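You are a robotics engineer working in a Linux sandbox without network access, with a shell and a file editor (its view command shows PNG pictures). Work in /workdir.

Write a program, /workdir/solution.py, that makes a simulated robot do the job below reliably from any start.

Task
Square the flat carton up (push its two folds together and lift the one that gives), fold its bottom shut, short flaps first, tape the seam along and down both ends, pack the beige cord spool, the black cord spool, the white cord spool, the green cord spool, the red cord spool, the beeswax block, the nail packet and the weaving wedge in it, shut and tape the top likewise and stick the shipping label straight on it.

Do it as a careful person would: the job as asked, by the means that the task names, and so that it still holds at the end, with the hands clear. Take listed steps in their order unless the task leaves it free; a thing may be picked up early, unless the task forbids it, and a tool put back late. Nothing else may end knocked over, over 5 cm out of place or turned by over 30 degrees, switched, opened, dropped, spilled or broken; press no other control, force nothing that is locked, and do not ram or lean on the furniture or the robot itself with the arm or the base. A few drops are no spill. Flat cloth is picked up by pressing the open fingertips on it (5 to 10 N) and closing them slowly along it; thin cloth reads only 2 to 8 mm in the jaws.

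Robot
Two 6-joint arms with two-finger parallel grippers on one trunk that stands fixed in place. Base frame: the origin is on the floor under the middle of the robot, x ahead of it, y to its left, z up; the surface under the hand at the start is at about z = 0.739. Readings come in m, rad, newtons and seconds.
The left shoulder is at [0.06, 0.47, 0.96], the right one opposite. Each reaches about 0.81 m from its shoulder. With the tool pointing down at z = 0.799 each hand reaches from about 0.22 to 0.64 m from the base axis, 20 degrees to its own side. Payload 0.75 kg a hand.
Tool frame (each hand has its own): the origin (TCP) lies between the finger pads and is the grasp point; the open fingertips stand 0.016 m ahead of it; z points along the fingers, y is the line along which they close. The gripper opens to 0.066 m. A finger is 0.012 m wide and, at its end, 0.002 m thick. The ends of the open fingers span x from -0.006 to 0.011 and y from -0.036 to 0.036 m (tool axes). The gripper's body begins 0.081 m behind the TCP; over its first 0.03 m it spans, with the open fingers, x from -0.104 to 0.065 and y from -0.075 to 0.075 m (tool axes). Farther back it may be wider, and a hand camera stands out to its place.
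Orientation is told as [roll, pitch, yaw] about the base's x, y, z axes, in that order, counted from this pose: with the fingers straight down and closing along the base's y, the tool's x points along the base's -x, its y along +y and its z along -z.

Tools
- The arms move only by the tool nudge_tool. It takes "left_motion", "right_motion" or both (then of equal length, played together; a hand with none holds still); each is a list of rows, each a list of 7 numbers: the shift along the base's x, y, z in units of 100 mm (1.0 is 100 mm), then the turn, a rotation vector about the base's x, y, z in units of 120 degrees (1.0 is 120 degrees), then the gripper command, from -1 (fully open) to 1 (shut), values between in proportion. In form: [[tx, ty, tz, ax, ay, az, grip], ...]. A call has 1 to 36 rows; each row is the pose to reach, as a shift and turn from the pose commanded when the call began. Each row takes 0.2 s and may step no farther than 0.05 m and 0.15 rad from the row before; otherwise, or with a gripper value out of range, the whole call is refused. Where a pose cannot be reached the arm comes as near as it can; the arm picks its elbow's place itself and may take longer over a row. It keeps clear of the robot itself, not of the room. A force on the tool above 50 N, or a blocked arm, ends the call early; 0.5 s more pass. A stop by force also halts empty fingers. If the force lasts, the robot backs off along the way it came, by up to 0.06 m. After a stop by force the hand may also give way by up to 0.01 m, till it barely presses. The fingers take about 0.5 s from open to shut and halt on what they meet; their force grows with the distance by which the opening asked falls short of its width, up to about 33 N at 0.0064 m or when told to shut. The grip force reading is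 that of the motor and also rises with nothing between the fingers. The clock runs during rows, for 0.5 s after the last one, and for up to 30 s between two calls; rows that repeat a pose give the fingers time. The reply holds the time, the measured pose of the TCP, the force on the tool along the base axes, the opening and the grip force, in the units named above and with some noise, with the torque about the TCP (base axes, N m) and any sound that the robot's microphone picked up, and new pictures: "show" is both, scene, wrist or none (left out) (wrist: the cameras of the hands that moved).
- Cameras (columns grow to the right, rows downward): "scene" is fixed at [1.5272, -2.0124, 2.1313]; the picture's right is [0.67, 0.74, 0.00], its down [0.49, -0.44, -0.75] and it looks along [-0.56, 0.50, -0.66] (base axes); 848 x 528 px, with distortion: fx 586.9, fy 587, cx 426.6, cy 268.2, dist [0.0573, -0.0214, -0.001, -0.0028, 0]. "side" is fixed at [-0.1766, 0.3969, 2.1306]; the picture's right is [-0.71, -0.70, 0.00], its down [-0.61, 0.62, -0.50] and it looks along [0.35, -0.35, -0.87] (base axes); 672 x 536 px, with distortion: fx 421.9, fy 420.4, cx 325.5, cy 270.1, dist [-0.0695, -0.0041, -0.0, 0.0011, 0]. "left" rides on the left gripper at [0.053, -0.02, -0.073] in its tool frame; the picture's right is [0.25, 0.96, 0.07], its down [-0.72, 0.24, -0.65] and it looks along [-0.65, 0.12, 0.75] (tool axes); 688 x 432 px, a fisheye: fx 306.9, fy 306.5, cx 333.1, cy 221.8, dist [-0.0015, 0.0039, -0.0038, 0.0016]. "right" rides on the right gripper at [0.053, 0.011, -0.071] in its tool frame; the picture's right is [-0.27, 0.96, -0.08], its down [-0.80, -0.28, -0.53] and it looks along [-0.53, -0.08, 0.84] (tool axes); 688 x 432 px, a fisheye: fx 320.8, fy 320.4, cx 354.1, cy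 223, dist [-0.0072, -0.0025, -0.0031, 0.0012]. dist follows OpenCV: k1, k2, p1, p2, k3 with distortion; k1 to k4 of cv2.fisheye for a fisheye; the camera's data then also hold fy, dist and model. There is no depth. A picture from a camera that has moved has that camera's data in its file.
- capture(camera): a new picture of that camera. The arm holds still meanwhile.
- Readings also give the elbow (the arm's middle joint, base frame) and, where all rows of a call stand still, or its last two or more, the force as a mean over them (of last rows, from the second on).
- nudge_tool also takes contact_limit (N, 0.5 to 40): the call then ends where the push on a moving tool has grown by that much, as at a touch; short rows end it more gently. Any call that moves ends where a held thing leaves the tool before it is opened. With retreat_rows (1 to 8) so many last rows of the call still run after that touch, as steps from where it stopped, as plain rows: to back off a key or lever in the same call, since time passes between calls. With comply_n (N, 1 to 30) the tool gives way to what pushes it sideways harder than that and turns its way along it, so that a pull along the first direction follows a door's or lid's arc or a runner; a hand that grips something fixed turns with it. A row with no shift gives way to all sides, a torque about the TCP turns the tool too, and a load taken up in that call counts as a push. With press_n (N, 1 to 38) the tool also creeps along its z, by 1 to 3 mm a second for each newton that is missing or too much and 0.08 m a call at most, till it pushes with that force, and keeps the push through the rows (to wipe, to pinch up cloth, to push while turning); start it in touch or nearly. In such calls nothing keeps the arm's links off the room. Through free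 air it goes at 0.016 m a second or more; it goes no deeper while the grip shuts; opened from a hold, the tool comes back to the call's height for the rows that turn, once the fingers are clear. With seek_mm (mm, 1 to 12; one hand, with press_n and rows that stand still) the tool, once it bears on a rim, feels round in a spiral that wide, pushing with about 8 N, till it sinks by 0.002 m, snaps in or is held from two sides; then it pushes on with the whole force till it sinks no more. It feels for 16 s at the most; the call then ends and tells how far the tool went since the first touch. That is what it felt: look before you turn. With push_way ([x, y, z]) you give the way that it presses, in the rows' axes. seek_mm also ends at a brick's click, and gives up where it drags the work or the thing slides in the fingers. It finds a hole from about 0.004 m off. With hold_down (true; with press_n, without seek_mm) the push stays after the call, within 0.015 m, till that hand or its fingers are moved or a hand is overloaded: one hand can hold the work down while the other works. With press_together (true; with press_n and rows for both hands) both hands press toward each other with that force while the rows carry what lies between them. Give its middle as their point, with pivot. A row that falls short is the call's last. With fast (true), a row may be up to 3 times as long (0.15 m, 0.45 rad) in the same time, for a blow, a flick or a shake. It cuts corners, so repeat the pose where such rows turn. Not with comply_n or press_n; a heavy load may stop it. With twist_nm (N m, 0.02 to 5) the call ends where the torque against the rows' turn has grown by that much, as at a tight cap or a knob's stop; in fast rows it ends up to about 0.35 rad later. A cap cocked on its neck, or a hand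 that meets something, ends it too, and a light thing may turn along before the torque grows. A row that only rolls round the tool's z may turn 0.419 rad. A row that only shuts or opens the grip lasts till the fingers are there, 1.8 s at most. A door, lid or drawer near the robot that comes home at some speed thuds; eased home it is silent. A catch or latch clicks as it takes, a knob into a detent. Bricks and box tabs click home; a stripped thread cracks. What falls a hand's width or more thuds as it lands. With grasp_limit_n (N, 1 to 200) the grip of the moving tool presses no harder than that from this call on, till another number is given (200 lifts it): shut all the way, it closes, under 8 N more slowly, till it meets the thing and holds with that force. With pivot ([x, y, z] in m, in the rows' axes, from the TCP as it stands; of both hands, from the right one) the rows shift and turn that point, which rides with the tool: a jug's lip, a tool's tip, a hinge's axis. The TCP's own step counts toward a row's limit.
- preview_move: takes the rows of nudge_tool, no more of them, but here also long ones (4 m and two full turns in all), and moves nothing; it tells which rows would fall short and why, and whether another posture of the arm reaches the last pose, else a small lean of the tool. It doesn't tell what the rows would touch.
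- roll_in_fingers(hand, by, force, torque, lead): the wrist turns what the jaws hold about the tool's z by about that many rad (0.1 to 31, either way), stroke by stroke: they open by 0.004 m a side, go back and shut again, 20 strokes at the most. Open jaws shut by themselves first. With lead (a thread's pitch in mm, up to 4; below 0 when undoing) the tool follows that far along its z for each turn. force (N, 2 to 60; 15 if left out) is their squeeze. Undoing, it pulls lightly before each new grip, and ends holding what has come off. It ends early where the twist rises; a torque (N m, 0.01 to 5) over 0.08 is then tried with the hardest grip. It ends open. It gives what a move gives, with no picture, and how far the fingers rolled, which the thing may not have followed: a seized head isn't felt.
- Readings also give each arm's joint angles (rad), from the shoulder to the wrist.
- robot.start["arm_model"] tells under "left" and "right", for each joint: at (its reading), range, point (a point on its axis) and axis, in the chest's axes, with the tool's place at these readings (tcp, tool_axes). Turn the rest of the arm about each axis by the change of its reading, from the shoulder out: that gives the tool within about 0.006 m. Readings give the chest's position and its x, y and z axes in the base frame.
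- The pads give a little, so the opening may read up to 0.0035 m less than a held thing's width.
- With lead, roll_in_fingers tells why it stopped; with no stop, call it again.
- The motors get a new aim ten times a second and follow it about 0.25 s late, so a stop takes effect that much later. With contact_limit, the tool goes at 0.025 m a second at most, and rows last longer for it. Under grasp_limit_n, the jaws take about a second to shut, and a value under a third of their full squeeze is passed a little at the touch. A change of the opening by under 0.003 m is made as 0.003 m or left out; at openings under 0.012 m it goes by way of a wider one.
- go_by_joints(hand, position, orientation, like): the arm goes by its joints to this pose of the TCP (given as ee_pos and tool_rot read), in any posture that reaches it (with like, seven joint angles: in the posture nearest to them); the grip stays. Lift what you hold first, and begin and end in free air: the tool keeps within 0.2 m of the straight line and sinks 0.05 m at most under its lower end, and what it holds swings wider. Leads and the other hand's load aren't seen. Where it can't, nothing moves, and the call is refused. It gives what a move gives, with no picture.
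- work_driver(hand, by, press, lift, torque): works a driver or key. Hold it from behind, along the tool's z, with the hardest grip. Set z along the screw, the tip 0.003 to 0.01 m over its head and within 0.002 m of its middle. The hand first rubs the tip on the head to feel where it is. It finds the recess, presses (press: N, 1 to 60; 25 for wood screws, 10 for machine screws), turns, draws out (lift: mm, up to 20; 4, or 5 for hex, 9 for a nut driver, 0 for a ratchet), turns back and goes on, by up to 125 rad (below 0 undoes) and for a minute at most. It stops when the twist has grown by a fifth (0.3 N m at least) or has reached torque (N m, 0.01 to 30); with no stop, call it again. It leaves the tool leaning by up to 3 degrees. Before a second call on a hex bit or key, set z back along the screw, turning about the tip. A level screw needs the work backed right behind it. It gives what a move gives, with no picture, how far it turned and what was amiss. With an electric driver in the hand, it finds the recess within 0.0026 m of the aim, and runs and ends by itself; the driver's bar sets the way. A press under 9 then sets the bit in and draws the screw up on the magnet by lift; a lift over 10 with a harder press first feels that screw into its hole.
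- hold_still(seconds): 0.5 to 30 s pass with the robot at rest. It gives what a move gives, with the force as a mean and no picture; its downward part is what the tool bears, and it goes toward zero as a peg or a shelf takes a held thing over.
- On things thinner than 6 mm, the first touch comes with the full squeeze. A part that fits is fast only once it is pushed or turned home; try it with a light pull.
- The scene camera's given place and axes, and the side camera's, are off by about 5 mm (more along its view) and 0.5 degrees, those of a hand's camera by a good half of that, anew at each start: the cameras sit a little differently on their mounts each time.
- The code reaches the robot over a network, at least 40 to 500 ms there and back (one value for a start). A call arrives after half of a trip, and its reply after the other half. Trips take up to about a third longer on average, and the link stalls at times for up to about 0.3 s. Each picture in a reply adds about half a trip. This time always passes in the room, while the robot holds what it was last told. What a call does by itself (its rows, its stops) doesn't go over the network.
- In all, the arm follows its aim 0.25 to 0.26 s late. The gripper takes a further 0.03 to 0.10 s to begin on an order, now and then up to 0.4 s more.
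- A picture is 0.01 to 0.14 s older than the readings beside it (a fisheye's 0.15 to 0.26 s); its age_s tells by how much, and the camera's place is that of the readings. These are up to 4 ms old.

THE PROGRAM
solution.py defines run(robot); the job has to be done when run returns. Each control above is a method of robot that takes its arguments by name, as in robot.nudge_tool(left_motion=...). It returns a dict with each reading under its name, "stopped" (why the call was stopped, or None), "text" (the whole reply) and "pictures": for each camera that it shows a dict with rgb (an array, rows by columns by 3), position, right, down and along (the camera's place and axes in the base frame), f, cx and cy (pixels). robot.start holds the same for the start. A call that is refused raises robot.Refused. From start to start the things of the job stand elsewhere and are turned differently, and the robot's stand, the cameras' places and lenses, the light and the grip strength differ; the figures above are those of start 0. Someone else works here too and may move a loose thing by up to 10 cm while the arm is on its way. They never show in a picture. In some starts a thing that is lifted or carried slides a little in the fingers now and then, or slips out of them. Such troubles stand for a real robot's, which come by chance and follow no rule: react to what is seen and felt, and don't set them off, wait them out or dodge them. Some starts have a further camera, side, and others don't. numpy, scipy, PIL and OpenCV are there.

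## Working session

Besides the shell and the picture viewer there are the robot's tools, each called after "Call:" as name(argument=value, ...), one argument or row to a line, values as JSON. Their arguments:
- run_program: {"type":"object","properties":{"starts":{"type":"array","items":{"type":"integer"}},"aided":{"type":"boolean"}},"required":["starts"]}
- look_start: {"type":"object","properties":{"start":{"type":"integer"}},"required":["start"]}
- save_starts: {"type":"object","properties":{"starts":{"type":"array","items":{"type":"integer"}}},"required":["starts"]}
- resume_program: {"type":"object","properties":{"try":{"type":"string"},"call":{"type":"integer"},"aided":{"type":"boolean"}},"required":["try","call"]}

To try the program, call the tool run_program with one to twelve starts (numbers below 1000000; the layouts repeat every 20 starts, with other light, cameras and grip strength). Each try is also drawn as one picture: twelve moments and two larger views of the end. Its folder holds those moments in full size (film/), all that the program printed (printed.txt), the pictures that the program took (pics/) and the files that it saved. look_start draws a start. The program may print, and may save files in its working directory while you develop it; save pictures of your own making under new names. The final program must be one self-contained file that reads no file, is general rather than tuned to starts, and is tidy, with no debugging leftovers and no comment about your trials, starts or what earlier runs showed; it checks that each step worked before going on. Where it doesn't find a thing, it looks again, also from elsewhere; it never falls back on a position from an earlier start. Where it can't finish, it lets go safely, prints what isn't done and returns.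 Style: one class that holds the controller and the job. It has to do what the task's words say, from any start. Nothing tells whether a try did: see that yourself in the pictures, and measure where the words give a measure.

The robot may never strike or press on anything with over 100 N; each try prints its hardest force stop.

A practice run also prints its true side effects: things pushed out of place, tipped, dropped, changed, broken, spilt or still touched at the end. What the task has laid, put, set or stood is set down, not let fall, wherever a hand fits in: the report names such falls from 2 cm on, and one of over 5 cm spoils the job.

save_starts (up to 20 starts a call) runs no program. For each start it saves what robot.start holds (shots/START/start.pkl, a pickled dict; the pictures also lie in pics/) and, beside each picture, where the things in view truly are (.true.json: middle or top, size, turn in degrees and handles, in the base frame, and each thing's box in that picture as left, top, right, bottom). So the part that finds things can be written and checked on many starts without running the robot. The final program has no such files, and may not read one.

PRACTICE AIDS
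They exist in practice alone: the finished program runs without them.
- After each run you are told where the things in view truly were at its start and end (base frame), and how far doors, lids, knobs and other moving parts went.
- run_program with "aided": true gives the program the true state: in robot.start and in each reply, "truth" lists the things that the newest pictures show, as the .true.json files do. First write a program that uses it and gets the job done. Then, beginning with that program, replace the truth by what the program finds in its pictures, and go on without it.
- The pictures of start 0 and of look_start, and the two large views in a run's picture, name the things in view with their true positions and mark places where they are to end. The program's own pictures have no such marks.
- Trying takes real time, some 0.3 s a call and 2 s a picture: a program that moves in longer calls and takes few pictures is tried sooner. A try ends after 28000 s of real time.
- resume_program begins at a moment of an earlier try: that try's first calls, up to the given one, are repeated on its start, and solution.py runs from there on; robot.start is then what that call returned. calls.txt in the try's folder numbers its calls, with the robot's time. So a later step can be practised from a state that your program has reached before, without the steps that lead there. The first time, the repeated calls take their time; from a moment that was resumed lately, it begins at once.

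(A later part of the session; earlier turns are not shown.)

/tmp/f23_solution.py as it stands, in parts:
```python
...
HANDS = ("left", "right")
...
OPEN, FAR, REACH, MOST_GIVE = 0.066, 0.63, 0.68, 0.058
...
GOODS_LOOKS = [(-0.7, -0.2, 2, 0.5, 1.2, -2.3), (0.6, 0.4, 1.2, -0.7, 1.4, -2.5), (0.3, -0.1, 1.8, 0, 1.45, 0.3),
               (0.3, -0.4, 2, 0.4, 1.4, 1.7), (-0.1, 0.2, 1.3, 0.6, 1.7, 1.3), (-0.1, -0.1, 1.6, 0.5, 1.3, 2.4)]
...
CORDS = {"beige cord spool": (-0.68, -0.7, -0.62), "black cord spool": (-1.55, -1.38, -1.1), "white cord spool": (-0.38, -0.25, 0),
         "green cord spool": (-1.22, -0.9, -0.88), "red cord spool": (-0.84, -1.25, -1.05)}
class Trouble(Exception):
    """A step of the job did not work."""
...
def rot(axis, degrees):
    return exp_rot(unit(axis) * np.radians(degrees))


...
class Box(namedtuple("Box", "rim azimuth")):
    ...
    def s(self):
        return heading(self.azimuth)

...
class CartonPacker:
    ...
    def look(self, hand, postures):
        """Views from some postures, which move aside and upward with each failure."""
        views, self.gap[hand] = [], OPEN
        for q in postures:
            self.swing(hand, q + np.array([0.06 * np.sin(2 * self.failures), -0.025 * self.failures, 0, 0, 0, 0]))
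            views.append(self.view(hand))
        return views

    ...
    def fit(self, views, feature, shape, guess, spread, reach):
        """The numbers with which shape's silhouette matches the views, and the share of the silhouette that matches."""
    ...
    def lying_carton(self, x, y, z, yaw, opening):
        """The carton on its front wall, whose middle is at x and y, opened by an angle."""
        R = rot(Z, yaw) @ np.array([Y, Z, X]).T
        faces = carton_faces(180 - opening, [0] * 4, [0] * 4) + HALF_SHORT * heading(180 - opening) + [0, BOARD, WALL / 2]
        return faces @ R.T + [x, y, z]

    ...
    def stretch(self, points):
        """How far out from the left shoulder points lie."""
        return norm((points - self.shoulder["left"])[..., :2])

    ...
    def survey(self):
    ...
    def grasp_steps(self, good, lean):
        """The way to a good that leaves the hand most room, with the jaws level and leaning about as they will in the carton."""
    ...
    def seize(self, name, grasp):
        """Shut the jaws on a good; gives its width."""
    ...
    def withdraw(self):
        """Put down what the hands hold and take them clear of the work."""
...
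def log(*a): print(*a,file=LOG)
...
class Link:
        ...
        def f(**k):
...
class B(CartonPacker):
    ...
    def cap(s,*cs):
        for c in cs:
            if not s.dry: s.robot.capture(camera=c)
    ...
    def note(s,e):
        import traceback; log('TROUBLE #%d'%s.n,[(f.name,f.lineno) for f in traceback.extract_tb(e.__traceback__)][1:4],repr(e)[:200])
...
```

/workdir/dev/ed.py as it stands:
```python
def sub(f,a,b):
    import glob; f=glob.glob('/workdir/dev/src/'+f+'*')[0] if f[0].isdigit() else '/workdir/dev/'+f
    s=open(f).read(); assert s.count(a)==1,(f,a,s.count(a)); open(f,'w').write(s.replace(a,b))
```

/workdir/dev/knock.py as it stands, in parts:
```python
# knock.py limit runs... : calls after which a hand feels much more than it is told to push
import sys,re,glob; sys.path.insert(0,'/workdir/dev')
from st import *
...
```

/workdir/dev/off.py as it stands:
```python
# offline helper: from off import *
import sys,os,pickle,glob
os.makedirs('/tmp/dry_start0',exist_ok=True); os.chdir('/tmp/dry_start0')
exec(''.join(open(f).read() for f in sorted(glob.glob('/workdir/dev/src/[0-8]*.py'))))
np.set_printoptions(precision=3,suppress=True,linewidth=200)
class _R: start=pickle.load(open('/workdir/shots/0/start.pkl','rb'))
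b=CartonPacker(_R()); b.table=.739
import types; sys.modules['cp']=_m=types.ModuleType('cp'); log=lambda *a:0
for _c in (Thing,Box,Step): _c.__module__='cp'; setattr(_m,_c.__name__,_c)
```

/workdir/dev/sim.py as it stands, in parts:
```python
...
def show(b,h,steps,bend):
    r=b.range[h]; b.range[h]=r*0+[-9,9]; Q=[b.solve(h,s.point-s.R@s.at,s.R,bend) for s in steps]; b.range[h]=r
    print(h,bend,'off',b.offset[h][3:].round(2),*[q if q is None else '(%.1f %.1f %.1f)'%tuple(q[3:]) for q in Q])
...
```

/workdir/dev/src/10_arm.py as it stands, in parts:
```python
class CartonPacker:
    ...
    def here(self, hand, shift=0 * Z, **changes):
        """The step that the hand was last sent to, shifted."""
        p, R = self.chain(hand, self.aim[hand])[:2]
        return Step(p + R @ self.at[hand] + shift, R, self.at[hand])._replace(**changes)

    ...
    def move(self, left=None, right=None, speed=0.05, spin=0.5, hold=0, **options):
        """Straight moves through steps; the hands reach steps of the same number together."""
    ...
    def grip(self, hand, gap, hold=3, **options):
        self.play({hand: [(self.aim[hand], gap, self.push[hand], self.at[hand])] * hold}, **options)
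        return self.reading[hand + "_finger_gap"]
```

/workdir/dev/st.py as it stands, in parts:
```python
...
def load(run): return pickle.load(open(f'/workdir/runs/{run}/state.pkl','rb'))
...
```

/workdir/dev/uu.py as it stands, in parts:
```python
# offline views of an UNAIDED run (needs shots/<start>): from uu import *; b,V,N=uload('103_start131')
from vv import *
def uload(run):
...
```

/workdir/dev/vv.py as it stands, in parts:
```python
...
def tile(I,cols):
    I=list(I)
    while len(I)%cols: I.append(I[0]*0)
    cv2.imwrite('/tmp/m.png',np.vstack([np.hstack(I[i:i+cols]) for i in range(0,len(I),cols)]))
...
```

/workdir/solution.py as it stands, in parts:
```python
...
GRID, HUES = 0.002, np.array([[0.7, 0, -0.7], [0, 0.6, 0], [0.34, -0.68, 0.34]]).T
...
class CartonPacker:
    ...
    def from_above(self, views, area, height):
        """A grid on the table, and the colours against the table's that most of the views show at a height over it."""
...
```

View /tmp/m.png

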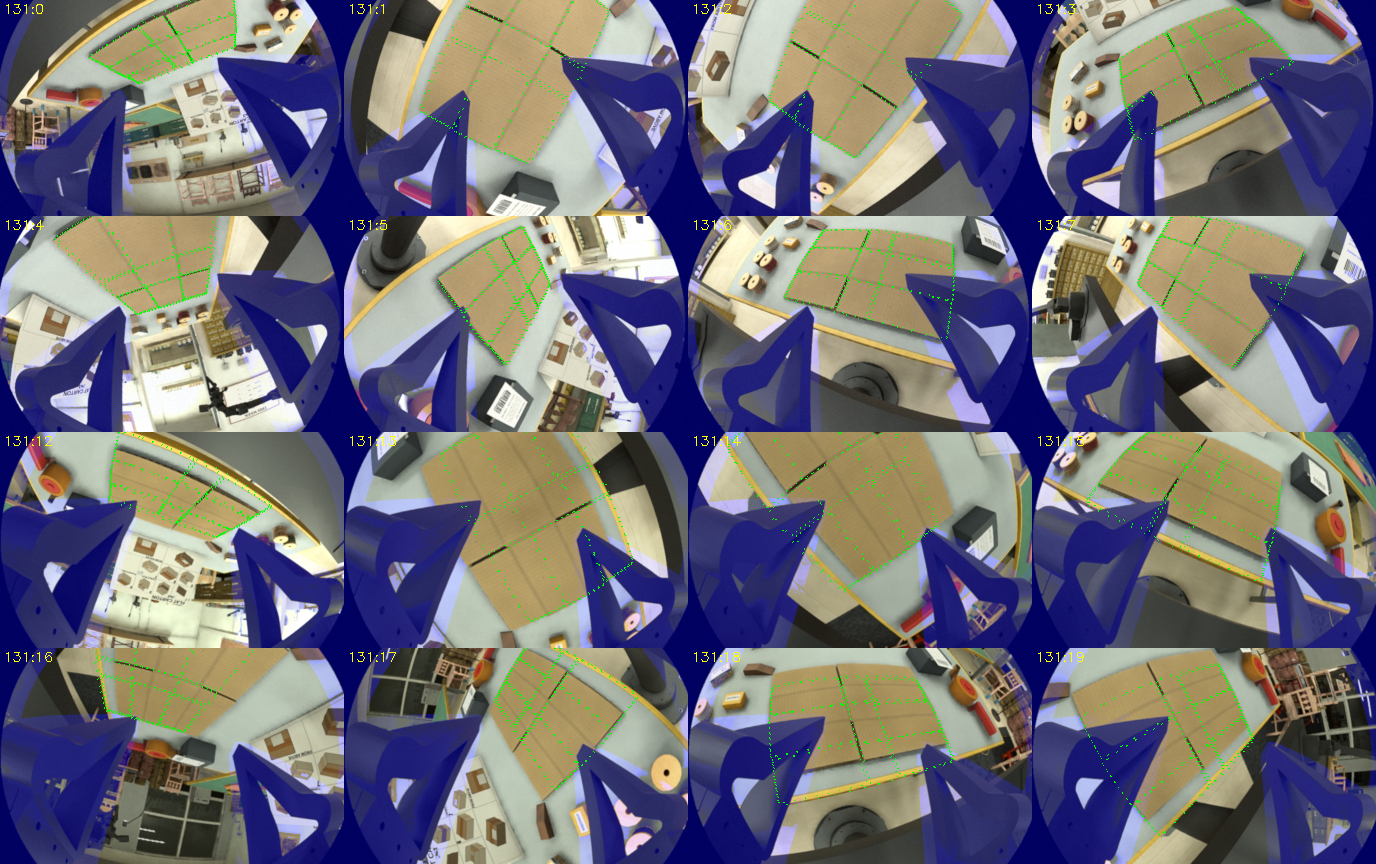

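```bash
cd /workdir; nproc; cat > /tmp/a.py <<'E'
import sys; sys.path.insert(0,'/workdir/dev')
from uu import *
b,V,N=uload('103_start131'); views=V[12:20]+V[:8]
def shape(x):
    for hand, errors in zip(HANDS, x[4:].reshape(2, 12)):
        b.offset[hand], b.mount[hand] = errors[:6], errors[6:]
    return b.lying_carton(*x[:4], 2)
spread = np.r_[0.1, 0.1, 0.01, 20, np.tile(np.repeat([0.025, 0.06, 0.004, 0.005], 3), 2)]
for x0,r in product((.44,.47,.5,.41),(80,40)):
    t=time.time(); f,m=b.fit(views,warmth,shape,np.r_[x0,.1,.739,0,np.zeros(24)],spread,r); print(x0,r,f[:4],f[4:10],round(m,2),round(time.time()-t,1))
E
python3 /tmp/a.py; python3 - <<'E'
import json
for k in range(20):
    try: J=json.load(open(f'/workdir/shots/{k}/pics/000_scene.true.json'))
    except Exception as e: print(k,e); continue
    t=[t for t in J['things'] if 'carton' in t['name']][0]; print(k,t['centre'][:2],t['yaw']+90,end='; ')
E
```

```text
2
0.44 80 [0.415 0.108 0.734 3.303] [-0.058 -0.008  0.007  0.063 -0.024  0.045] 0.76 1.0
0.44 40 [0.445 0.09  0.735 0.245] [-0.007 -0.003  0.002  0.063 -0.024  0.039] 0.97 0.8
0.47 80 [0.445 0.09  0.735 0.244] [-0.007 -0.002  0.001  0.063 -0.024  0.039] 0.97 1.0
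0.47 40 [0.445 0.09  0.735 0.228] [-0.007 -0.003  0.002  0.063 -0.024  0.039] 0.97 0.8
0.5 80 [0.445 0.09  0.735 0.228] [-0.007 -0.003  0.002  0.063 -0.024  0.039] 0.97 0.9
0.5 40 [0.445 0.09  0.735 0.245] [-0.007 -0.002  0.002  0.063 -0.024  0.039] 0.97 0.8
0.41 80 [0.415 0.108 0.734 3.295] [-0.058 -0.007  0.007  0.063 -0.024  0.047] 0.77 1.0
0.41 40 [0.414 0.108 0.735 2.971] [-0.056 -0.009  0.008  0.063 -0.023  0.046] 0.67 0.8
0 [0.435, 0.1] -3.0; 1 [0.407, 0.149] 7.0; 2 [0.433, 0.137] 5.0; 3 [0.458, 0.104] -7.0; 4 [0.46, 0.073] -18.0; 5 [0.446, 0.099] -3.0; 6 [0.43, 0.1] -8.0; 7 [0.447, 0.066] -6.0; 8 [0.463, 0.072] -4.0; 9 [0.423, 0.137] 5.0; 10 [0.421, 0.127] 1.0; 11 [0.445, 0.098] 1.0; 12 [0.425, 0.087] -1.0; 13 [0.462, 0.072] -5.0; 14 [0.453, 0.077] -4.0; 15 [0.424, 0.138] 4.0; 16 [0.428, 0.13] 1.0; 17 [0.448, 0.102] 2.0; 18 [0.432, 0.081] -2.0; 19 [0.426, 0.099] -2.0; 
```

```bash
cd /workdir && python3 - <<'E'
import sys; sys.path.insert(0,'dev')
from ed import sub
sub('20','''        spread = np.r_[0.1, 0.1, 0.01, 20, np.tile(np.repeat([0.025, 0.06, 0.004, 0.005], 3), 2)]
        found, match = self.fit(views, warmth, shape, np.r_[0.44, 0.1, 0.739, 0, np.zeros(24)], spread, 80)
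''','''        spread, fits = np.r_[0.1, 0.1, 0.01, 20, np.tile(np.repeat([0.025, 0.06, 0.004, 0.005], 3), 2)], []
        for ahead, reach in product((0.47, 0.44, 0.5, 0.41), (80, 40)):
            fits.append(self.fit(views, warmth, shape, np.r_[ahead, 0.1, 0.739, 0, np.zeros(24)], spread, reach))
            if fits[-1][1] > 0.93:
                break
        found, match = max(fits, key=lambda choice: choice[1])
        shape(found)
''')
sub('20','if match < 0.55:\n            raise Trouble("the flat','if match < 0.85 - 0.05 * self.failures:\n            raise Trouble("the flat')
sub('30','if match > 0.65:','if match > 0.65 - 0.04 * self.failures:')
E
ls runs/103_start121/pics/*.png | xargs -n1 basename | sort -n | sed 's/.png//' | tail -n +50 | tr '\n' ' '; tail -1 runs/103_start121/calls.txt; ls runs/103_start121/film
```

```text
239_right 247_right 249_left 252_left 290_right 292_left 300_left 303_left 307_right 310_right 320_left 323_left 326_right 329_right 333_left 336_right 349_left 352_left 355_right 358_right 368_left 371_left 374_right 377_right 384_left 405_left 425_left 449_left 452_left 455_right 458_right 463_left 466_left 469_left 472_left 475_left 478_left 484_left 505_left 519_left 523_left 526_right 529_right 533_left 536_left 539_left 542_left 545_left 548_left 555_left 576_left 579_left 582_right 585_right 590_left 593_left 596_left 599_left 602_left 605_left 611_left 632_left 652_left 667_left 670_left 673_right 676_right 680_left 683_left 686_left 689_left 692_left 695_left 702_left 723_left 726_left 729_right 732_right 736_left 739_left 743_left 746_left 749_left 752_left 758_left 779_left 782_left 785_right 788_right 793_left 796_left 799_left 802_left 805_left 808_left 814_left 769 1772.7 s go_by_joints
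00_0s.png
01_53s.png
02_94s.png
03_156s.png
04_275s.png
05_387s.png
06_608s.png
07_806s.png
08_996s.png
09_1228s.png
10_1439s.png
11_1773s.png
```

```bash
cd /workdir && cat > /tmp/a.py <<'E'
import sys; sys.path.insert(0,'/workdir/dev')
from uu import *
b,V,N=uload('103_start121'); print(b.flat,b.match)
I=[]
for n in (368-35+0,):pass
idx=[i for i in range(len(V)-5) if all(v.hand=='left' and np.abs(v.q-q).max()<.25 for v,q in zip(V[i:i+6],GOODS_LOOKS))]
print([N[i] for i in idx])
show(b,V,[i+2 for i in idx]+[N.index(n) for n in (384,405,425,484,505,555,611,632,652)],None,4,.5)
E
python3 /tmp/a.py
```

```text
[0.41  0.142 0.736 6.313] 0.9265129682997119
[92, 463, 533, 590, 680, 736, 793]
```

View /tmp/m.png

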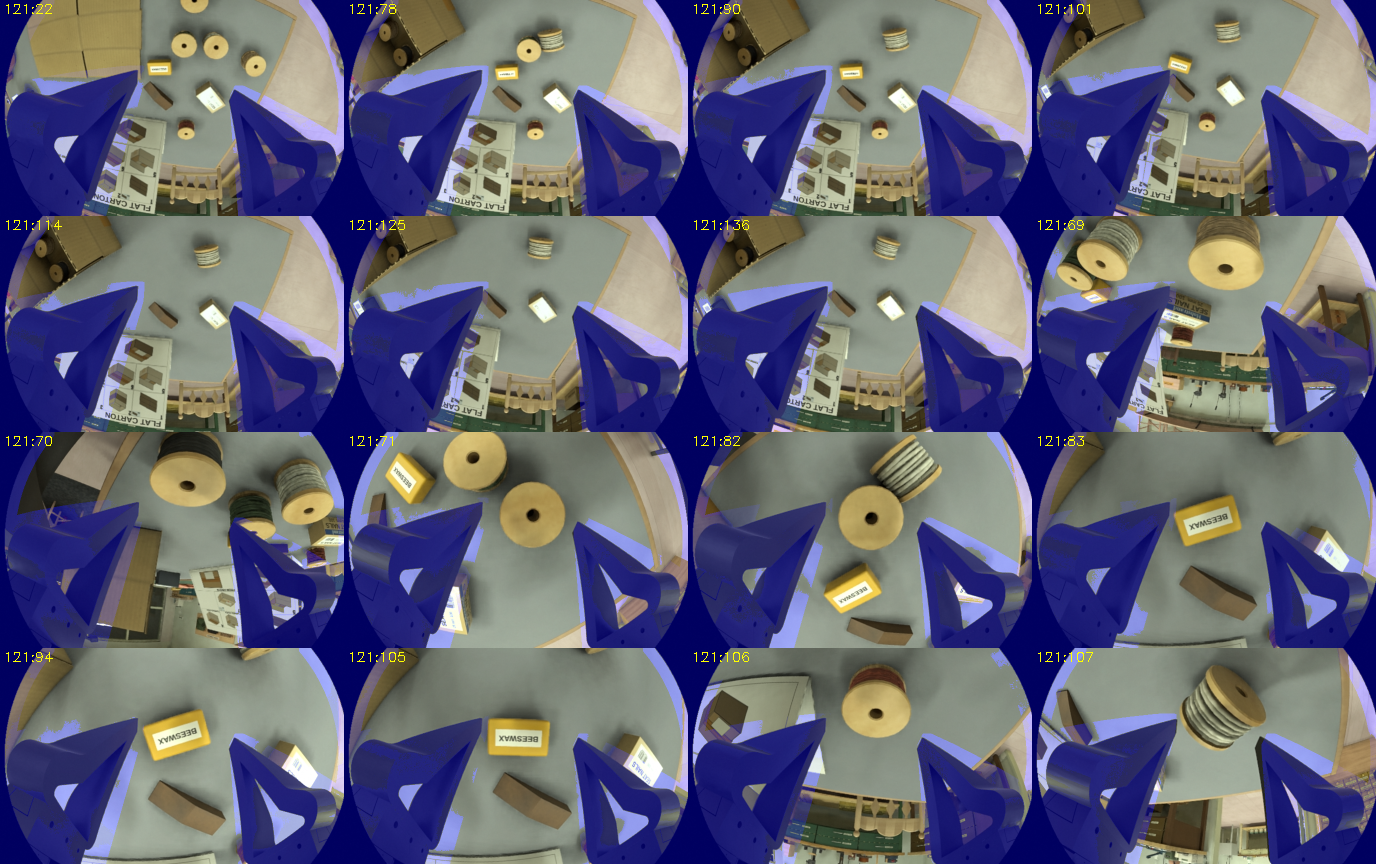

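```bash
cd /workdir && grep -H "left the tool\|slipped\|did not come up" runs/0[89]*/printed.txt runs/1*/printed.txt | cut -c6-110; grep -H "TROUBLE.*left the tool\|TROUBLE.*slipped\|TROUBLE.*did not come up" runs/0[6-9]*/log.txt runs/1*/log.txt | cut -c6-130 | head -20; awk '/capture/{n++} n>=72&&n<=72' runs/103_start121/calls.txt | head -22 | tr '\n' ';'; cat dev/h2.py | head -30; cat dev/f19.py; cat dev/mk3.sh
```

```text
094_start104/printed.txt:Trouble: stopped in row 9 (left hand): the held thing left the tool; the command
097_start115/printed.txt:Trouble: stopped in row 5 (left hand): the held thing left the tool; the command
103_start121/printed.txt:Trouble: stopped in row 9 (left hand): the held thing left the tool; the command
069_start26/log.txt:TROUBLE #363 [('pack', 1118), ('pick', 1098), ('move', 411)] Trouble('stopped in row 5 (left hand): the h
080_start33/log.txt:TROUBLE #342 [('pack', 1195), ('pick', 1162), ('move', 416)] Trouble('stopped in row 7 (left hand): the h
085_start43/log.txt:TROUBLE #580 [('tape', 1142), ('tape_seam', 1114), ('take_gun', 1032)] Trouble('stopped in row 5 (right h
087_start47/log.txt:TROUBLE #507 [('pack', 1225), ('move', 423), ('play', 407)] Trouble('stopped in row 5 (left hand): the he
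087_start47/log.txt:TROUBLE #513 [('withdraw', 1309), ('put_back', 1198), ('move', 423)] Trouble('stopped in row 11 (left han
088_start47/log.txt:TROUBLE #460 [('pack', 1260)] Trouble('the nail packet slipped out of the fingers')
088_start51/log.txt:TROUBLE #439 [('pack', 1247), ('pick', 1215), ('move', 438)] Trouble('stopped in row 4 (left hand): the h
088_start51/log.txt:TROUBLE #491 [('pack', 1247), ('pick', 1215), ('move', 438)] Trouble('stopped in row 4 (left hand): the h
089_start67/log.txt:TROUBLE #419 [('pack', 1263), ('pick', 1229), ('move', 438)] Trouble('stopped in row 6 (left hand): the h
100_start113/log.txt:TROUBLE #603 [('tape', 1227), ('tape_seam', 1198), ('take_gun', 1109)] Trouble('stopped in row 1 (right 
373 990.9 s capture;374 991.9 s nudge_tool;375 993.2 s nudge_tool;376 994.1 s nudge_tool;377 995.1 s nudge_tool;378 996.0 s nudge_tool;379 996.9 s nudge_tool;380 999.2 s nudge_tool;381 1002.2 s nudge_tool;382 1003.1 s nudge_tool;383 1004.0 s go_by_joints;384 1005.0 s go_by_joints;385 1006.3 s nudge_tool;386 1007.8 s nudge_tool;387 1010.3 s nudge_tool;388 1013.0 s nudge_tool;389 1014.0 s go_by_joints;390 1015.3 s nudge_tool;391 1017.8 s nudge_tool;392 1019.3 s nudge_tool;393 1020.2 s go_by_joints;394 1023.6 s nudge_tool;def exp(b):
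    if b.dry: return
    b.resume('088_start46',90); b.make_room()
def exp(b):
    if not b.dry: b.go()
cd /workdir; cat dev/src/[0-8]*.py dev/base3.py dev/$1.py > solution.py; python3 dev/dry3.py $2
```

```bash
cd /workdir && cat dev/base3.py | cut -c1-260; cat dev/gt.py | cut -c1-240
```

```text
import pickle, os, time, sys, copy
np.set_printoptions(precision=3,suppress=True,linewidth=200)
LOG=open('log.txt','w',buffering=1)
def log(*a): print(*a,file=LOG)
STATE={}; PICS=[]
class Link:
    def __init__(s,r,b): s.r=r; s.b=b; s.start=r.start; s.Refused=getattr(r,'Refused',Trouble)
    def __getattr__(s,name):
        def f(**k):
            b=s.b; o=getattr(s.r,name)(**k); b.n+=1
            if 'truth' in o: b.T={t['name'].replace('flat carton ',''):t for t in o['truth'] or []}
            if name=='capture':
                c=k['camera']; PICS.append((c,{k:v for k,v in b.reading.items() if k!='pictures'},o))
            else:
                b.reading=o
                for l in o['text'].split('\n'):
                    if l and not l.startswith(('left_','right_','time','chest','left joints allow','right joints allow','stops so far','heard: rip','heard: snap')): log('   TEXT #%d:'%b.n,l)
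            b.keep(); return o
        return f
class B(CartonPacker):
    def __init__(s,robot):
        s.n=0; s.dry=getattr(robot,'dry',0) is True; s.st=int(os.getcwd().split('start')[-1].split('_')[0])
        S=robot.start
        if 'arm_model' not in S:
            S['arm_model']=pickle.load(open(f'/workdir/shots/{s.st%20}/start.pkl','rb'))['arm_model']
        if 'left_joint angles' not in S: S.update({k:v for k,v in pickle.load(open(f'/workdir/shots/{s.st%20}/start.pkl','rb')).items() if k not in S})
        s.T={t['name'].replace('flat carton ',''):t for t in S.get('truth') or []}
        super().__init__(Link(robot,s))
    def calib(s):
        C=pickle.load(open('/workdir/dev/calib.pkl','rb'))[s.st]; s.offset={h:C[h][:6] for h in HANDS}; s.F=C['F']; s.table=s.F[0][2]
        s.aim={h:s.joints(h) for h in HANDS}
    def keep(s): STATE[s.n]=copy.deepcopy({k:v for k,v in s.__dict__.items() if k not in('robot','reading','dry','views','box_views')}|{'reading':{k:v for k,v in s.reading.items() if k!='pictures'}})
    def resume(s,run,n):
        d=pickle.load(open(f'/workdir/runs/{run}/state.pkl','rb'))[n]
        if 'off' in d:
            d['offset']=d.pop('off'); d['load']={h:(d['w'][h],d['com']) for h in HANDS}; d['table']=d['F'][0][2]
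        s.__dict__.update(d); s.keep()
    def say(s,*hs):
        for h in hs:
            p,R=s.pose(h); log('#%d'%s.n,h[0],'t%.0f'%s.reading['time'],p+R@s.at[h],'e',(s.miss(h)*1000).round().astype(int),np.degrees(log_rot(R@s.here(h).R.T)).round(1),'F',np.round(s.reading[h+'_wrist_force']).astype(int),'gap%.0f'%(s.reading[h+'_finger_gap
    def mv(s,**k): s.move(**k); s.say(*[h for h in HANDS if h in k]); s.truth()
    def cap(s,*cs):
        for c in cs:
            if not s.dry: s.robot.capture(camera=c)
    def truth(s):
        T=s.T; c=T.get('flat carton',{}); i=T.get('inside',{})
        log('   TRUTH',c.get('tilt'),i.get('top'),i.get('yaw'),' '.join('%s=%.0f'%(n[0]+n.split()[1][0].upper(),t['now']) for n,t in T.items() if 'now' in t and abs(t['now'])>.5))
        for k,t in T.items():
            if 'tape' in k and 'gun' not in k: log('   ',t)
    def note(s,e):
        import traceback; log('TROUBLE #%d'%s.n,[(f.name,f.lineno) for f in traceback.extract_tb(e.__traceback__)][1:4],repr(e)[:200])
    def inbox(b):
        b.cap('left')
        if 'inside' not in b.T: return
        i=b.T['inside']; box=Box(np.array([*i['top'][:2],b.table]),(i['yaw']-60)%180+60)
        log('  ',i['top'][:2],i['yaw'],*['%s(%d,%d,%d;%d)'%(n[:3],*(np.array([box.s,box.n,Z])@(b.T[n]['centre']-box.rim)*1000),b.T[n]['tilt']) for n in b.packed if n in b.T])
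    def tlabel(b):
        t=b.T.get('shipping label'); log('  #%d LABEL'%b.n,t and [t[k] for k in('centre','size','yaw','tilt','foot_top_z')])
    def go(b,first=0,last=99):
        for k,(name,step) in list(enumerate(b.steps()))[first:last]:
            seen=b.seen_at==b.reading['time']; b.robot.hold_still(seconds=.5); b.seen_at=seen and b.reading['time']; log('== STEP %d %s #%d t%.0f pic%d'%(k,name,b.n,b.reading['time'],len(PICS)))
            if not b.attempt(step): break
    def tgun(s):
        g=s.T.get('red tape gun')
        if g:
            p,R=s.pose('right'); log('     true c',R.T@(g['centre']-p),'h',*[R.T@(np.array(h)-p) for h in g.get('handles',[])])
def run(robot):
    b=B(robot)
    try: exp(b); log('END',b.n)
    except Exception as e:
        import traceback; log('FAIL #%d'%b.n,[(f.name,f.lineno) for f in traceback.extract_tb(e.__traceback__)][1:],repr(e)[:300])
    finally:
        if not b.dry:
            pickle.dump(STATE,open('state.pkl','wb')); pickle.dump((PICS,[]),open('log.pkl','wb'))
            for i,(c,_,o) in enumerate(PICS): cv2.imwrite('c%02d_%s.jpg'%(i,c),o['pictures'][c]['rgb'][...,::-1])
def _dbg(s):
    T=s.T; i=T.get('inside',{}); I=lambda v:(v*1000).round().astype(int)
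    log('#%d L%d'%(s.n,sys._getframe(1).f_lineno),'l',I(s.miss('left')),'r',I(s.miss('right')),T.get('flat carton',{}).get('tilt'),i.get('top'),i.get('yaw'),' '.join(sorted('%s=%.0f'%(n[0]+n.split()[1][0].upper(),t['now']) for n,t in T.items() if 'now' in t an
B.dbg=_dbg
import types; sys.modules['cp']=_m=types.ModuleType('cp')
for _c in (Thing,Box,Step): _c.__module__='cp'; setattr(_m,_c.__name__,_c)
def _troll(s,tag=''):
    g=s.T.get('red tape gun'); i=s.T.get('inside')
    if i: s.tb=Box(np.array([*i['top'][:2],s.box.rim[2]+.0015]),(i['yaw']-60)%180+60)
    if not g or not hasattr(s,'tb'): return log('no truth')
    h,c=np.array(g['handles'][0]),np.array(g['centre']); R=s.pose('right')[1]; from scipy.optimize import least_squares as ls
    f=lambda w:np.r_[(R@exp_rot(w)@[.094,-.0152,0]-c+h)*1000,np.degrees(np.arccos(-(R@exp_rot(w))[2,2]))-g['tilt'],w[0]*100]
    w=ls(f,np.zeros(3)).x; G=R@exp_rot(w); M=np.array([s.tb.s,s.tb.n,Z]); I=lambda v:(v*1000).round().astype(int); M2=np.array([s.box.s,s.box.n,Z])
    if tag=='get': return I(M@(h+G@(ROLLER+.05*X)-s.tb.point(up=BOARD)))
    log('#%d'%s.n,tuple(map(float,tag)),'aim',I(M2@(s.here('right').point-s.box.point(up=BOARD))),'miss',I(M2@s.miss('right')),'true',I(M@(h+G@(ROLLER+.05*X)-s.tb.point(up=BOARD))),'piv,tw',np.degrees(w[1:]).round().astype(int),'tilt',g['tilt']-90,s.sounds.cou
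B.troll=_troll
# true/false match stats on /tmp/gs
import sys; sys.path.insert(0,'/workdir/dev')
from off import *
import off
off.REACH=.76; off.GOODS_AREA=((0.24,0.8),(0.15,0.62))
R=[]
for f in sorted(glob.glob('/tmp/gs/*.pkl'))[int(sys.argv[1])::2]:
    d=pickle.load(open(f,'rb')); b.__dict__.update(d['S']); vs=[View(*v) for v in d['V']]; T=d['T']; sp=CartonPacker.spot
    names=[n for n in SLOTS if n not in b.packed]
    if any(n not in T for n in names): continue
    carton=(Thing("carton", np.r_[b.box.rim[:2], b.table], b.box.azimuth, 1) if b.box else Thing("flat", b.flat[:3] - HALF_SHORT * heading(b.flat[3] + 90), b.flat[3], 1))
    taken=[carton]
    for kind in GRASPS:
        ns=[n for n in names if kind_of(n)==kind]
        if not ns: continue
        for t in b.spot(vs,kind,off.GOODS_AREA,len(ns)+2,taken):
            m=min(names,key=lambda k:norm(T[k]['centre'][:2]-t.foot[:2])); e=norm(T[m]['centre'][:2]-t.foot[:2]); ok=e<.025 and kind_of(m)==kind
            R.append((f[8:-4],kind,'true' if ok else 'good' if e<.04 else 'leaflet' if 'leaflet' in T and t.foot[0]>T['leaflet']['centre'][0]-.125 and t.foot[1]<T['leaflet']['centre'][1]+.26 else 'edge' if t.foot[0]<.27 or t.foot[1]>.56 els
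            if ok: taken=taken+[t]
pickle.dump(R,open('/tmp/gt%s.pkl'%sys.argv[1],'wb'))
```

```bash
cd /workdir && cat > dev/h3.py <<'E'
def tip(b,name):
    g=b.grasp_steps(b.goods[name],-40)
    if not g or b.stretch(b.goods[name].foot)>.55: return
    b.seize(name,g); b.move(left=b.here('left',.06*Z)); s=b.here('left')
    for turn in (0,20,-20,45,-45,90,-90):
        try:
            R=rot(Z,turn)@rot(s.R[:,1],68)@s.R; b.move(left=[s._replace(R=R),s._replace(R=R,point=s.point-.048*Z)]); break
        except Trouble as e: log('no',turn,e)
    else: b.move(left=g[2]._replace(gap=None))
    b.grip('left',OPEN,hold=6); b.move(left=b.here('left',.1*Z)); b.cap('left'); log('TIPPED',b.T.get(name))
def exp(b):
    if b.dry: return
    b.survey(); names=list(CORDS); names=names[b.st%5:]+names[:b.st%5]
    for group in (names[:2],names[2:]):
        for n in group:
            try: tip(b,n)
            except Trouble as e: b.note(e); b.withdraw()
        b.look('left',GOODS_LOOKS); log('LOOKED',b.n,len(PICS))
E
sh dev/mk3.sh h3 0; ls /tmp/gs | wc -l
```

```text
dry END 0

52
```

Call:
run_program(
  starts=[131,124,128,122],
  aided=true,
)

```text
start 131: the program ran to its end; ended at 426 s after 211 calls; force stops 0; side effects: none; picture: runs/105_start131/film.png
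truly, at the start (base frame, m): flat carton middle [0.445, 0.098, 0.739], turned -89.0 degrees; beige cord spool middle [0.322, 0.342, 0.757], turned -84.0 degrees; flat carton inside top [0.401, 0.097, 0.825], turned -89.0 degrees; black cord spool middle [0.421, 0.413, 0.757], turned -47.0 degrees; white cord spool middle [0.498, 0.418, 0.757], turned -9.0 degrees; green cord spool middle [0.325, 0.413, 0.757], turned 54.0 degrees; red cord spool middle [0.406, 0.348, 0.757], turned 126.0 degrees; beeswax block middle [0.502, 0.314, 0.749], turned -100.0 degrees; nail packet middle [0.628, 0.395, 0.752], turned -69.0 degrees; weaving wedge middle [0.604, 0.262, 0.747], turned -107.0 degrees; shipping label middle [0.603, -0.284, 0.812], turned -89.0 degrees; flat carton back bottom flap middle [0.355, -0.074, 0.748], turned to 0.0 degrees (shut 90.0, open 0.0); flat carton front bottom flap middle [0.351, 0.096, 0.739], turned to 0.0 degrees (shut 90.0, open 0.0); flat carton left bottom flap middle [0.355, 0.131, 0.746], turned to 0.0 degrees (shut 90.0, open 0.0); flat carton back wall middle [0.449, -0.072, 0.748], turned to 178.0 degrees (shut 90.0, open 0.0); flat carton left wall middle [0.444, 0.133, 0.746], turned to 2.0 degrees (shut 90.0, open 0.0)
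truly, at the end (base frame, m): flat carton middle [0.445, 0.098, 0.739], turned -89.0 degrees; beige cord spool middle [0.325, 0.333, 0.763], turned 180.0 degrees; flat carton inside top [0.401, 0.097, 0.825], turned -89.0 degrees; black cord spool middle [0.392, 0.444, 0.762], turned 152.0 degrees; white cord spool middle [0.497, 0.407, 0.763], turned -27.0 degrees; green cord spool middle [0.325, 0.413, 0.757], turned 54.0 degrees; red cord spool middle [0.409, 0.338, 0.763], turned 167.0 degrees; beeswax block middle [0.502, 0.314, 0.749], turned -100.0 degrees; nail packet middle [0.628, 0.395, 0.752], turned -69.0 degrees; weaving wedge middle [0.604, 0.262, 0.747], turned -107.0 degrees; shipping label middle [0.603, -0.284, 0.812], turned -89.0 degrees; red tape gun middle [0.46, -0.403, 0.766], turned 11.0 degrees; label feeder middle [0.629, -0.283, 0.774], turned -89.0 degrees
truly, parts that move: flat carton back bottom flap turns from 90 (shut) to 0 (open) degrees: 0 at the start, 0 to 0 on the way, 0 at the end; flat carton front bottom flap turns from 90 (shut) to 0 (open) degrees: 0 at the start, 0 to 0 on the way, 0 at the end; flat carton left bottom flap turns from 90 (shut) to 0 (open) degrees: 0 at the start, 0 to 0 on the way, 0 at the end; flat carton back wall turns from 90 (shut) to 0 (open) degrees: 178 at the start, 178 to 178 on the way, 178 at the end; flat carton left wall turns from 90 (shut) to 0 (open) degrees: 2 at the start, 2 to 2 on the way, 2 at the end; flat carton right bottom flap turns from 90 (shut) to 0 (open) degrees: -0 at the start, -0 to -0 on the way, -0 at the end; flat carton back top flap turns from 90 (shut) to 0 (open) degrees: 0 at the start, 0 to 0 on the way, 0 at the end; flat carton front top flap turns from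 90 (shut) to 0 (open) degrees: 0 at the start, 0 to 0 on the way, 0 at the end

start 124: the program ran to its end; ended at 395 s after 204 calls; force stops 0; side effects: none; picture: runs/105_start124/film.png
truly, at the start (base frame, m): flat carton middle [0.46, 0.073, 0.732], turned -108.0 degrees; beige cord spool middle [0.586, 0.422, 0.753], turned -78.0 degrees; flat carton inside top [0.417, 0.087, 0.819], turned -108.0 degrees; black cord spool middle [0.453, 0.315, 0.753], turned -35.0 degrees; white cord spool middle [0.36, 0.3, 0.753], turned 12.0 degrees; green cord spool middle [0.477, 0.423, 0.753], turned 86.0 degrees; red cord spool middle [0.365, 0.484, 0.753], turned 112.0 degrees; beeswax block middle [0.698, 0.434, 0.743], turned 111.0 degrees; nail packet middle [0.56, 0.25, 0.745], turned 82.0 degrees; weaving wedge middle [0.647, 0.248, 0.741], turned -84.0 degrees; shipping label middle [0.68, -0.277, 0.806], turned -112.0 degrees; flat carton back bottom flap middle [0.318, -0.059, 0.742], turned to 0.0 degrees (shut 90.0, open 0.0); flat carton front bottom flap middle [0.37, 0.102, 0.732], turned to 0.0 degrees (shut 90.0, open 0.0); flat carton back wall middle [0.407, -0.089, 0.742], turned to 178.0 degrees (shut 90.0, open 0.0); flat carton left bottom flap middle [0.385, 0.134, 0.739], turned to 0.0 degrees (shut 90.0, open 0.0); flat carton left wall middle [0.471, 0.106, 0.739], turned to 2.0 degrees (shut 90.0, open 0.0)
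truly, at the end (base frame, m): flat carton middle [0.46, 0.073, 0.732], turned -108.0 degrees; beige cord spool middle [0.576, 0.41, 0.755], turned -167.0 degrees; flat carton inside top [0.417, 0.087, 0.819], turned -108.0 degrees; black cord spool middle [0.458, 0.314, 0.755], turned -77.0 degrees; white cord spool middle [0.368, 0.284, 0.755], turned 88.0 degrees; green cord spool middle [0.482, 0.429, 0.755], turned 119.0 degrees; red cord spool middle [0.364, 0.5, 0.755], turned 120.0 degrees; beeswax block middle [0.698, 0.434, 0.743], turned 111.0 degrees; nail packet middle [0.56, 0.25, 0.745], turned 82.0 degrees; weaving wedge middle [0.647, 0.248, 0.741], turned -84.0 degrees; shipping label middle [0.68, -0.277, 0.806], turned -112.0 degrees; red tape gun middle [0.455, -0.447, 0.76], turned -11.0 degrees
truly, parts that move: flat carton back bottom flap turns from 90 (shut) to 0 (open) degrees: 0 at the start, 0 to 0 on the way, 0 at the end; flat carton front bottom flap turns from 90 (shut) to 0 (open) degrees: 0 at the start, 0 to 0 on the way, 0 at the end; flat carton back wall turns from 90 (shut) to 0 (open) degrees: 178 at the start, 178 to 178 on the way, 178 at the end; flat carton left bottom flap turns from 90 (shut) to 0 (open) degrees: 0 at the start, 0 to 0 on the way, 0 at the end; flat carton left wall turns from 90 (shut) to 0 (open) degrees: 2 at the start, 2 to 2 on the way, 2 at the end; flat carton right bottom flap turns from 90 (shut) to 0 (open) degrees: -0 at the start, -0 to -0 on the way, -0 at the end; flat carton back top flap turns from 90 (shut) to 0 (open) degrees: 0 at the start, 0 to 0 on the way, 0 at the end; flat carton front top flap turns from 90 (shut) to 0 (open) degrees: 0 at the start, 0 to 0 on the way, 0 at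 the end

start 128: the program ran to its end; ended at 388 s after 203 calls; force stops 0; side effects: none; picture: runs/105_start128/film.png
truly, at the start (base frame, m): flat carton middle [0.463, 0.072, 0.745], turned -94.0 degrees; beige cord spool middle [0.38, 0.379, 0.765], turned -79.0 degrees; flat carton inside top [0.418, 0.075, 0.832], turned -94.0 degrees; black cord spool middle [0.419, 0.291, 0.765], turned -77.0 degrees; white cord spool middle [0.471, 0.347, 0.765], turned 3.0 degrees; green cord spool middle [0.537, 0.357, 0.765], turned 58.0 degrees; red cord spool middle [0.346, 0.288, 0.765], turned 77.0 degrees; beeswax block middle [0.549, 0.279, 0.756], turned -104.0 degrees; nail packet middle [0.673, 0.355, 0.758], turned -81.0 degrees; weaving wedge middle [0.638, 0.232, 0.753], turned -122.0 degrees; shipping label middle [0.583, -0.324, 0.819], turned -94.0 degrees; flat carton back bottom flap middle [0.356, -0.09, 0.755], turned to 0.0 degrees (shut 90.0, open 0.0); flat carton front bottom flap middle [0.369, 0.079, 0.745], turned to 0.0 degrees (shut 90.0, open 0.0); flat carton left bottom flap middle [0.376, 0.114, 0.752], turned to 0.0 degrees (shut 90.0, open 0.0); flat carton back wall middle [0.45, -0.098, 0.755], turned to 178.0 degrees (shut 90.0, open 0.0); flat carton left wall middle [0.466, 0.107, 0.752], turned to 2.0 degrees (shut 90.0, open 0.0)
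truly, at the end (base frame, m): flat carton middle [0.463, 0.072, 0.745], turned -94.0 degrees; beige cord spool middle [0.389, 0.378, 0.767], turned -134.0 degrees; flat carton inside top [0.418, 0.075, 0.832], turned -94.0 degrees; black cord spool middle [0.426, 0.297, 0.767], turned -75.0 degrees; white cord spool middle [0.478, 0.352, 0.767], turned -31.0 degrees; green cord spool middle [0.543, 0.356, 0.765], turned 59.0 degrees; red cord spool middle [0.353, 0.295, 0.767], turned 92.0 degrees; beeswax block middle [0.549, 0.279, 0.756], turned -104.0 degrees; nail packet middle [0.673, 0.355, 0.758], turned -81.0 degrees; weaving wedge middle [0.638, 0.232, 0.753], turned -122.0 degrees; shipping label middle [0.583, -0.324, 0.819], turned -94.0 degrees; red tape gun middle [0.428, -0.428, 0.772], turned 6.0 degrees; label feeder middle [0.608, -0.326, 0.781], turned -94.0 degrees
truly, parts that move: flat carton back bottom flap turns from 90 (shut) to 0 (open) degrees: 0 at the start, 0 to 0 on the way, 0 at the end; flat carton front bottom flap turns from 90 (shut) to 0 (open) degrees: 0 at the start, 0 to 0 on the way, 0 at the end; flat carton left bottom flap turns from 90 (shut) to 0 (open) degrees: 0 at the start, 0 to 0 on the way, 0 at the end; flat carton back wall turns from 90 (shut) to 0 (open) degrees: 178 at the start, 178 to 178 on the way, 178 at the end; flat carton left wall turns from 90 (shut) to 0 (open) degrees: 2 at the start, 2 to 2 on the way, 2 at the end; flat carton right bottom flap turns from 90 (shut) to 0 (open) degrees: -0 at the start, -0 to -0 on the way, -0 at the end; flat carton back top flap turns from 90 (shut) to 0 (open) degrees: 0 at the start, 0 to 0 on the way, 0 at the end; flat carton front top flap turns from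 90 (shut) to 0 (open) degrees: 0 at the start, 0 to 0 on the way, 0 at the end

start 122: the program ran to its end; ended at 456 s after 205 calls; force stops 0; side effects: none; picture: runs/105_start122/film.png
truly, at the start (base frame, m): flat carton middle [0.433, 0.137, 0.74], turned -85.0 degrees; beige cord spool middle [0.271, 0.438, 0.76], turned -102.0 degrees; flat carton inside top [0.389, 0.133, 0.827], turned -85.0 degrees; black cord spool middle [0.302, 0.352, 0.76], turned -36.0 degrees; white cord spool middle [0.383, 0.455, 0.76], turned 33.0 degrees; green cord spool middle [0.412, 0.342, 0.76], turned 84.0 degrees; red cord spool middle [0.45, 0.45, 0.76], turned 97.0 degrees; beeswax block middle [0.571, 0.39, 0.75], turned 93.0 degrees; nail packet middle [0.496, 0.368, 0.754], turned 106.0 degrees; weaving wedge middle [0.524, 0.504, 0.748], turned -103.0 degrees; shipping label middle [0.616, -0.234, 0.813], turned -85.0 degrees; flat carton back bottom flap middle [0.354, -0.04, 0.75], turned to 0.0 degrees (shut 90.0, open 0.0); flat carton front bottom flap middle [0.34, 0.129, 0.74], turned to 0.0 degrees (shut 90.0, open 0.0); flat carton left bottom flap middle [0.341, 0.164, 0.747], turned to 0.0 degrees (shut 90.0, open 0.0); flat carton back wall middle [0.448, -0.032, 0.75], turned to 178.0 degrees (shut 90.0, open 0.0); flat carton left wall middle [0.43, 0.172, 0.747], turned to 2.0 degrees (shut 90.0, open 0.0)
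truly, at the end (base frame, m): flat carton middle [0.433, 0.137, 0.74], turned -85.0 degrees; beige cord spool middle [0.264, 0.426, 0.764], turned -16.0 degrees; flat carton inside top [0.389, 0.133, 0.827], turned -85.0 degrees; black cord spool middle [0.304, 0.341, 0.764], turned 14.0 degrees; white cord spool middle [0.383, 0.432, 0.763], turned 60.0 degrees; green cord spool middle [0.417, 0.331, 0.764], turned 43.0 degrees; red cord spool middle [0.445, 0.438, 0.763], turned 139.0 degrees; beeswax block middle [0.571, 0.39, 0.75], turned 93.0 degrees; nail packet middle [0.496, 0.368, 0.754], turned 106.0 degrees; weaving wedge middle [0.524, 0.504, 0.748], turned -103.0 degrees; shipping label middle [0.616, -0.234, 0.813], turned -85.0 degrees; red tape gun middle [0.48, -0.362, 0.767], turned 15.0 degrees; flat carton left top flap middle [0.52, 0.18, 0.747], turned to 0.0 degrees (shut 90.0, open 0.0)
truly, parts that move: flat carton back bottom flap turns from 90 (shut) to 0 (open) degrees: 0 at the start, 0 to 0 on the way, 0 at the end; flat carton front bottom flap turns from 90 (shut) to 0 (open) degrees: 0 at the start, 0 to 0 on the way, 0 at the end; flat carton left bottom flap turns from 90 (shut) to 0 (open) degrees: 0 at the start, 0 to 0 on the way, 0 at the end; flat carton back wall turns from 90 (shut) to 0 (open) degrees: 178 at the start, 178 to 178 on the way, 178 at the end; flat carton left wall turns from 90 (shut) to 0 (open) degrees: 2 at the start, 2 to 2 on the way, 2 at the end; flat carton right bottom flap turns from 90 (shut) to 0 (open) degrees: -0 at the start, -0 to -0 on the way, -0 at the end; flat carton back top flap turns from 90 (shut) to 0 (open) degrees: 0 at the start, 0 to 0 on the way, 0 at the end; flat carton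 front top flap turns from 90 (shut) to 0 (open) degrees: 0 at the start, 0 to 0 on the way, 0 at the end
```

```bash
cd /workdir && cp dev/final_v5.py solution.py; grep -h "^cal\|LOOKED\|TROUBLE" runs/105*/log.txt | cut -c1-150; grep -h TIPPED runs/105_start131/log.txt | cut -c1-220; grep -h width runs/105*/log.txt | tr '\n' ' '; cat > /tmp/a.py <<'E'
import sys; sys.path.insert(0,'/workdir/dev')
from vv import *
I=[]
for st in (131,124,128,122):
    b,V,T=load(f'105_start{st}')
    for h in (.03,.038,.044):
        g,p=b.from_above(V[-6:],((.31,.58),(.31,.47)),h); im=np.clip(130*np.exp(p@np.linalg.inv(HUES)),0,255).astype(np.uint8)[...,::-1]; I.append(cv2.resize(im.transpose(1,0,2),None,fx=2,fy=2))
tile(I,3)
E
python3 /tmp/a.py
```

```text
cal [0.439 0.134 0.737 4.468] 0.9768283852280956
LOOKED 138 36
LOOKED 205 48
cal [  0.465   0.076   0.731 -17.894] 0.9424050632911393
LOOKED 138 36
LOOKED 204 48
cal [ 0.461  0.068  0.743 -4.66 ] 0.9761904761904762
TROUBLE #92 [('tip', 1607), ('seize', 1296)] Trouble('the green cord spool is not where it was')
LOOKED 137 35
LOOKED 203 47
cal [0.445 0.09  0.735 0.224] 0.9713687150837989
LOOKED 138 36
TROUBLE #150 [('tip', 1607), ('seize', 1298), ('straddle', 1286)] Trouble('the jaws do not fit round the spool')
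LOOKED 211 47
TIPPED {'name': 'black cord spool', 'centre': [0.43, 0.416, 0.763], 'size': [0.052, 0.052, 0.039], 'yaw': -30.0, 'tilt': 90, 'foot_top_z': [0.732, 0.794]}
TIPPED {'name': 'white cord spool', 'centre': [0.497, 0.407, 0.763], 'size': [0.052, 0.052, 0.039], 'yaw': -27.0, 'tilt': 90, 'foot_top_z': [0.731, 0.795]}
TIPPED {'name': 'red cord spool', 'centre': [0.409, 0.338, 0.763], 'size': [0.052, 0.052, 0.039], 'yaw': 167.0, 'tilt': 90, 'foot_top_z': [0.726, 0.8]}
TIPPED {'name': 'beige cord spool', 'centre': [0.325, 0.333, 0.763], 'size': [0.052, 0.052, 0.039], 'yaw': 180.0, 'tilt': 90, 'foot_top_z': [0.736, 0.789]}
width 0.0511 width 0.0504 width 0.0504 width 0.0513 width 0.0499 width 0.0459 width 0.0459 width 0.0462 width 0.0462 width 0.0473 width 0.0458 width 0.047 width 0.0467 width 0.0467 width 0.0495 width 0.0498 width 0.05 width 0.0508 
```

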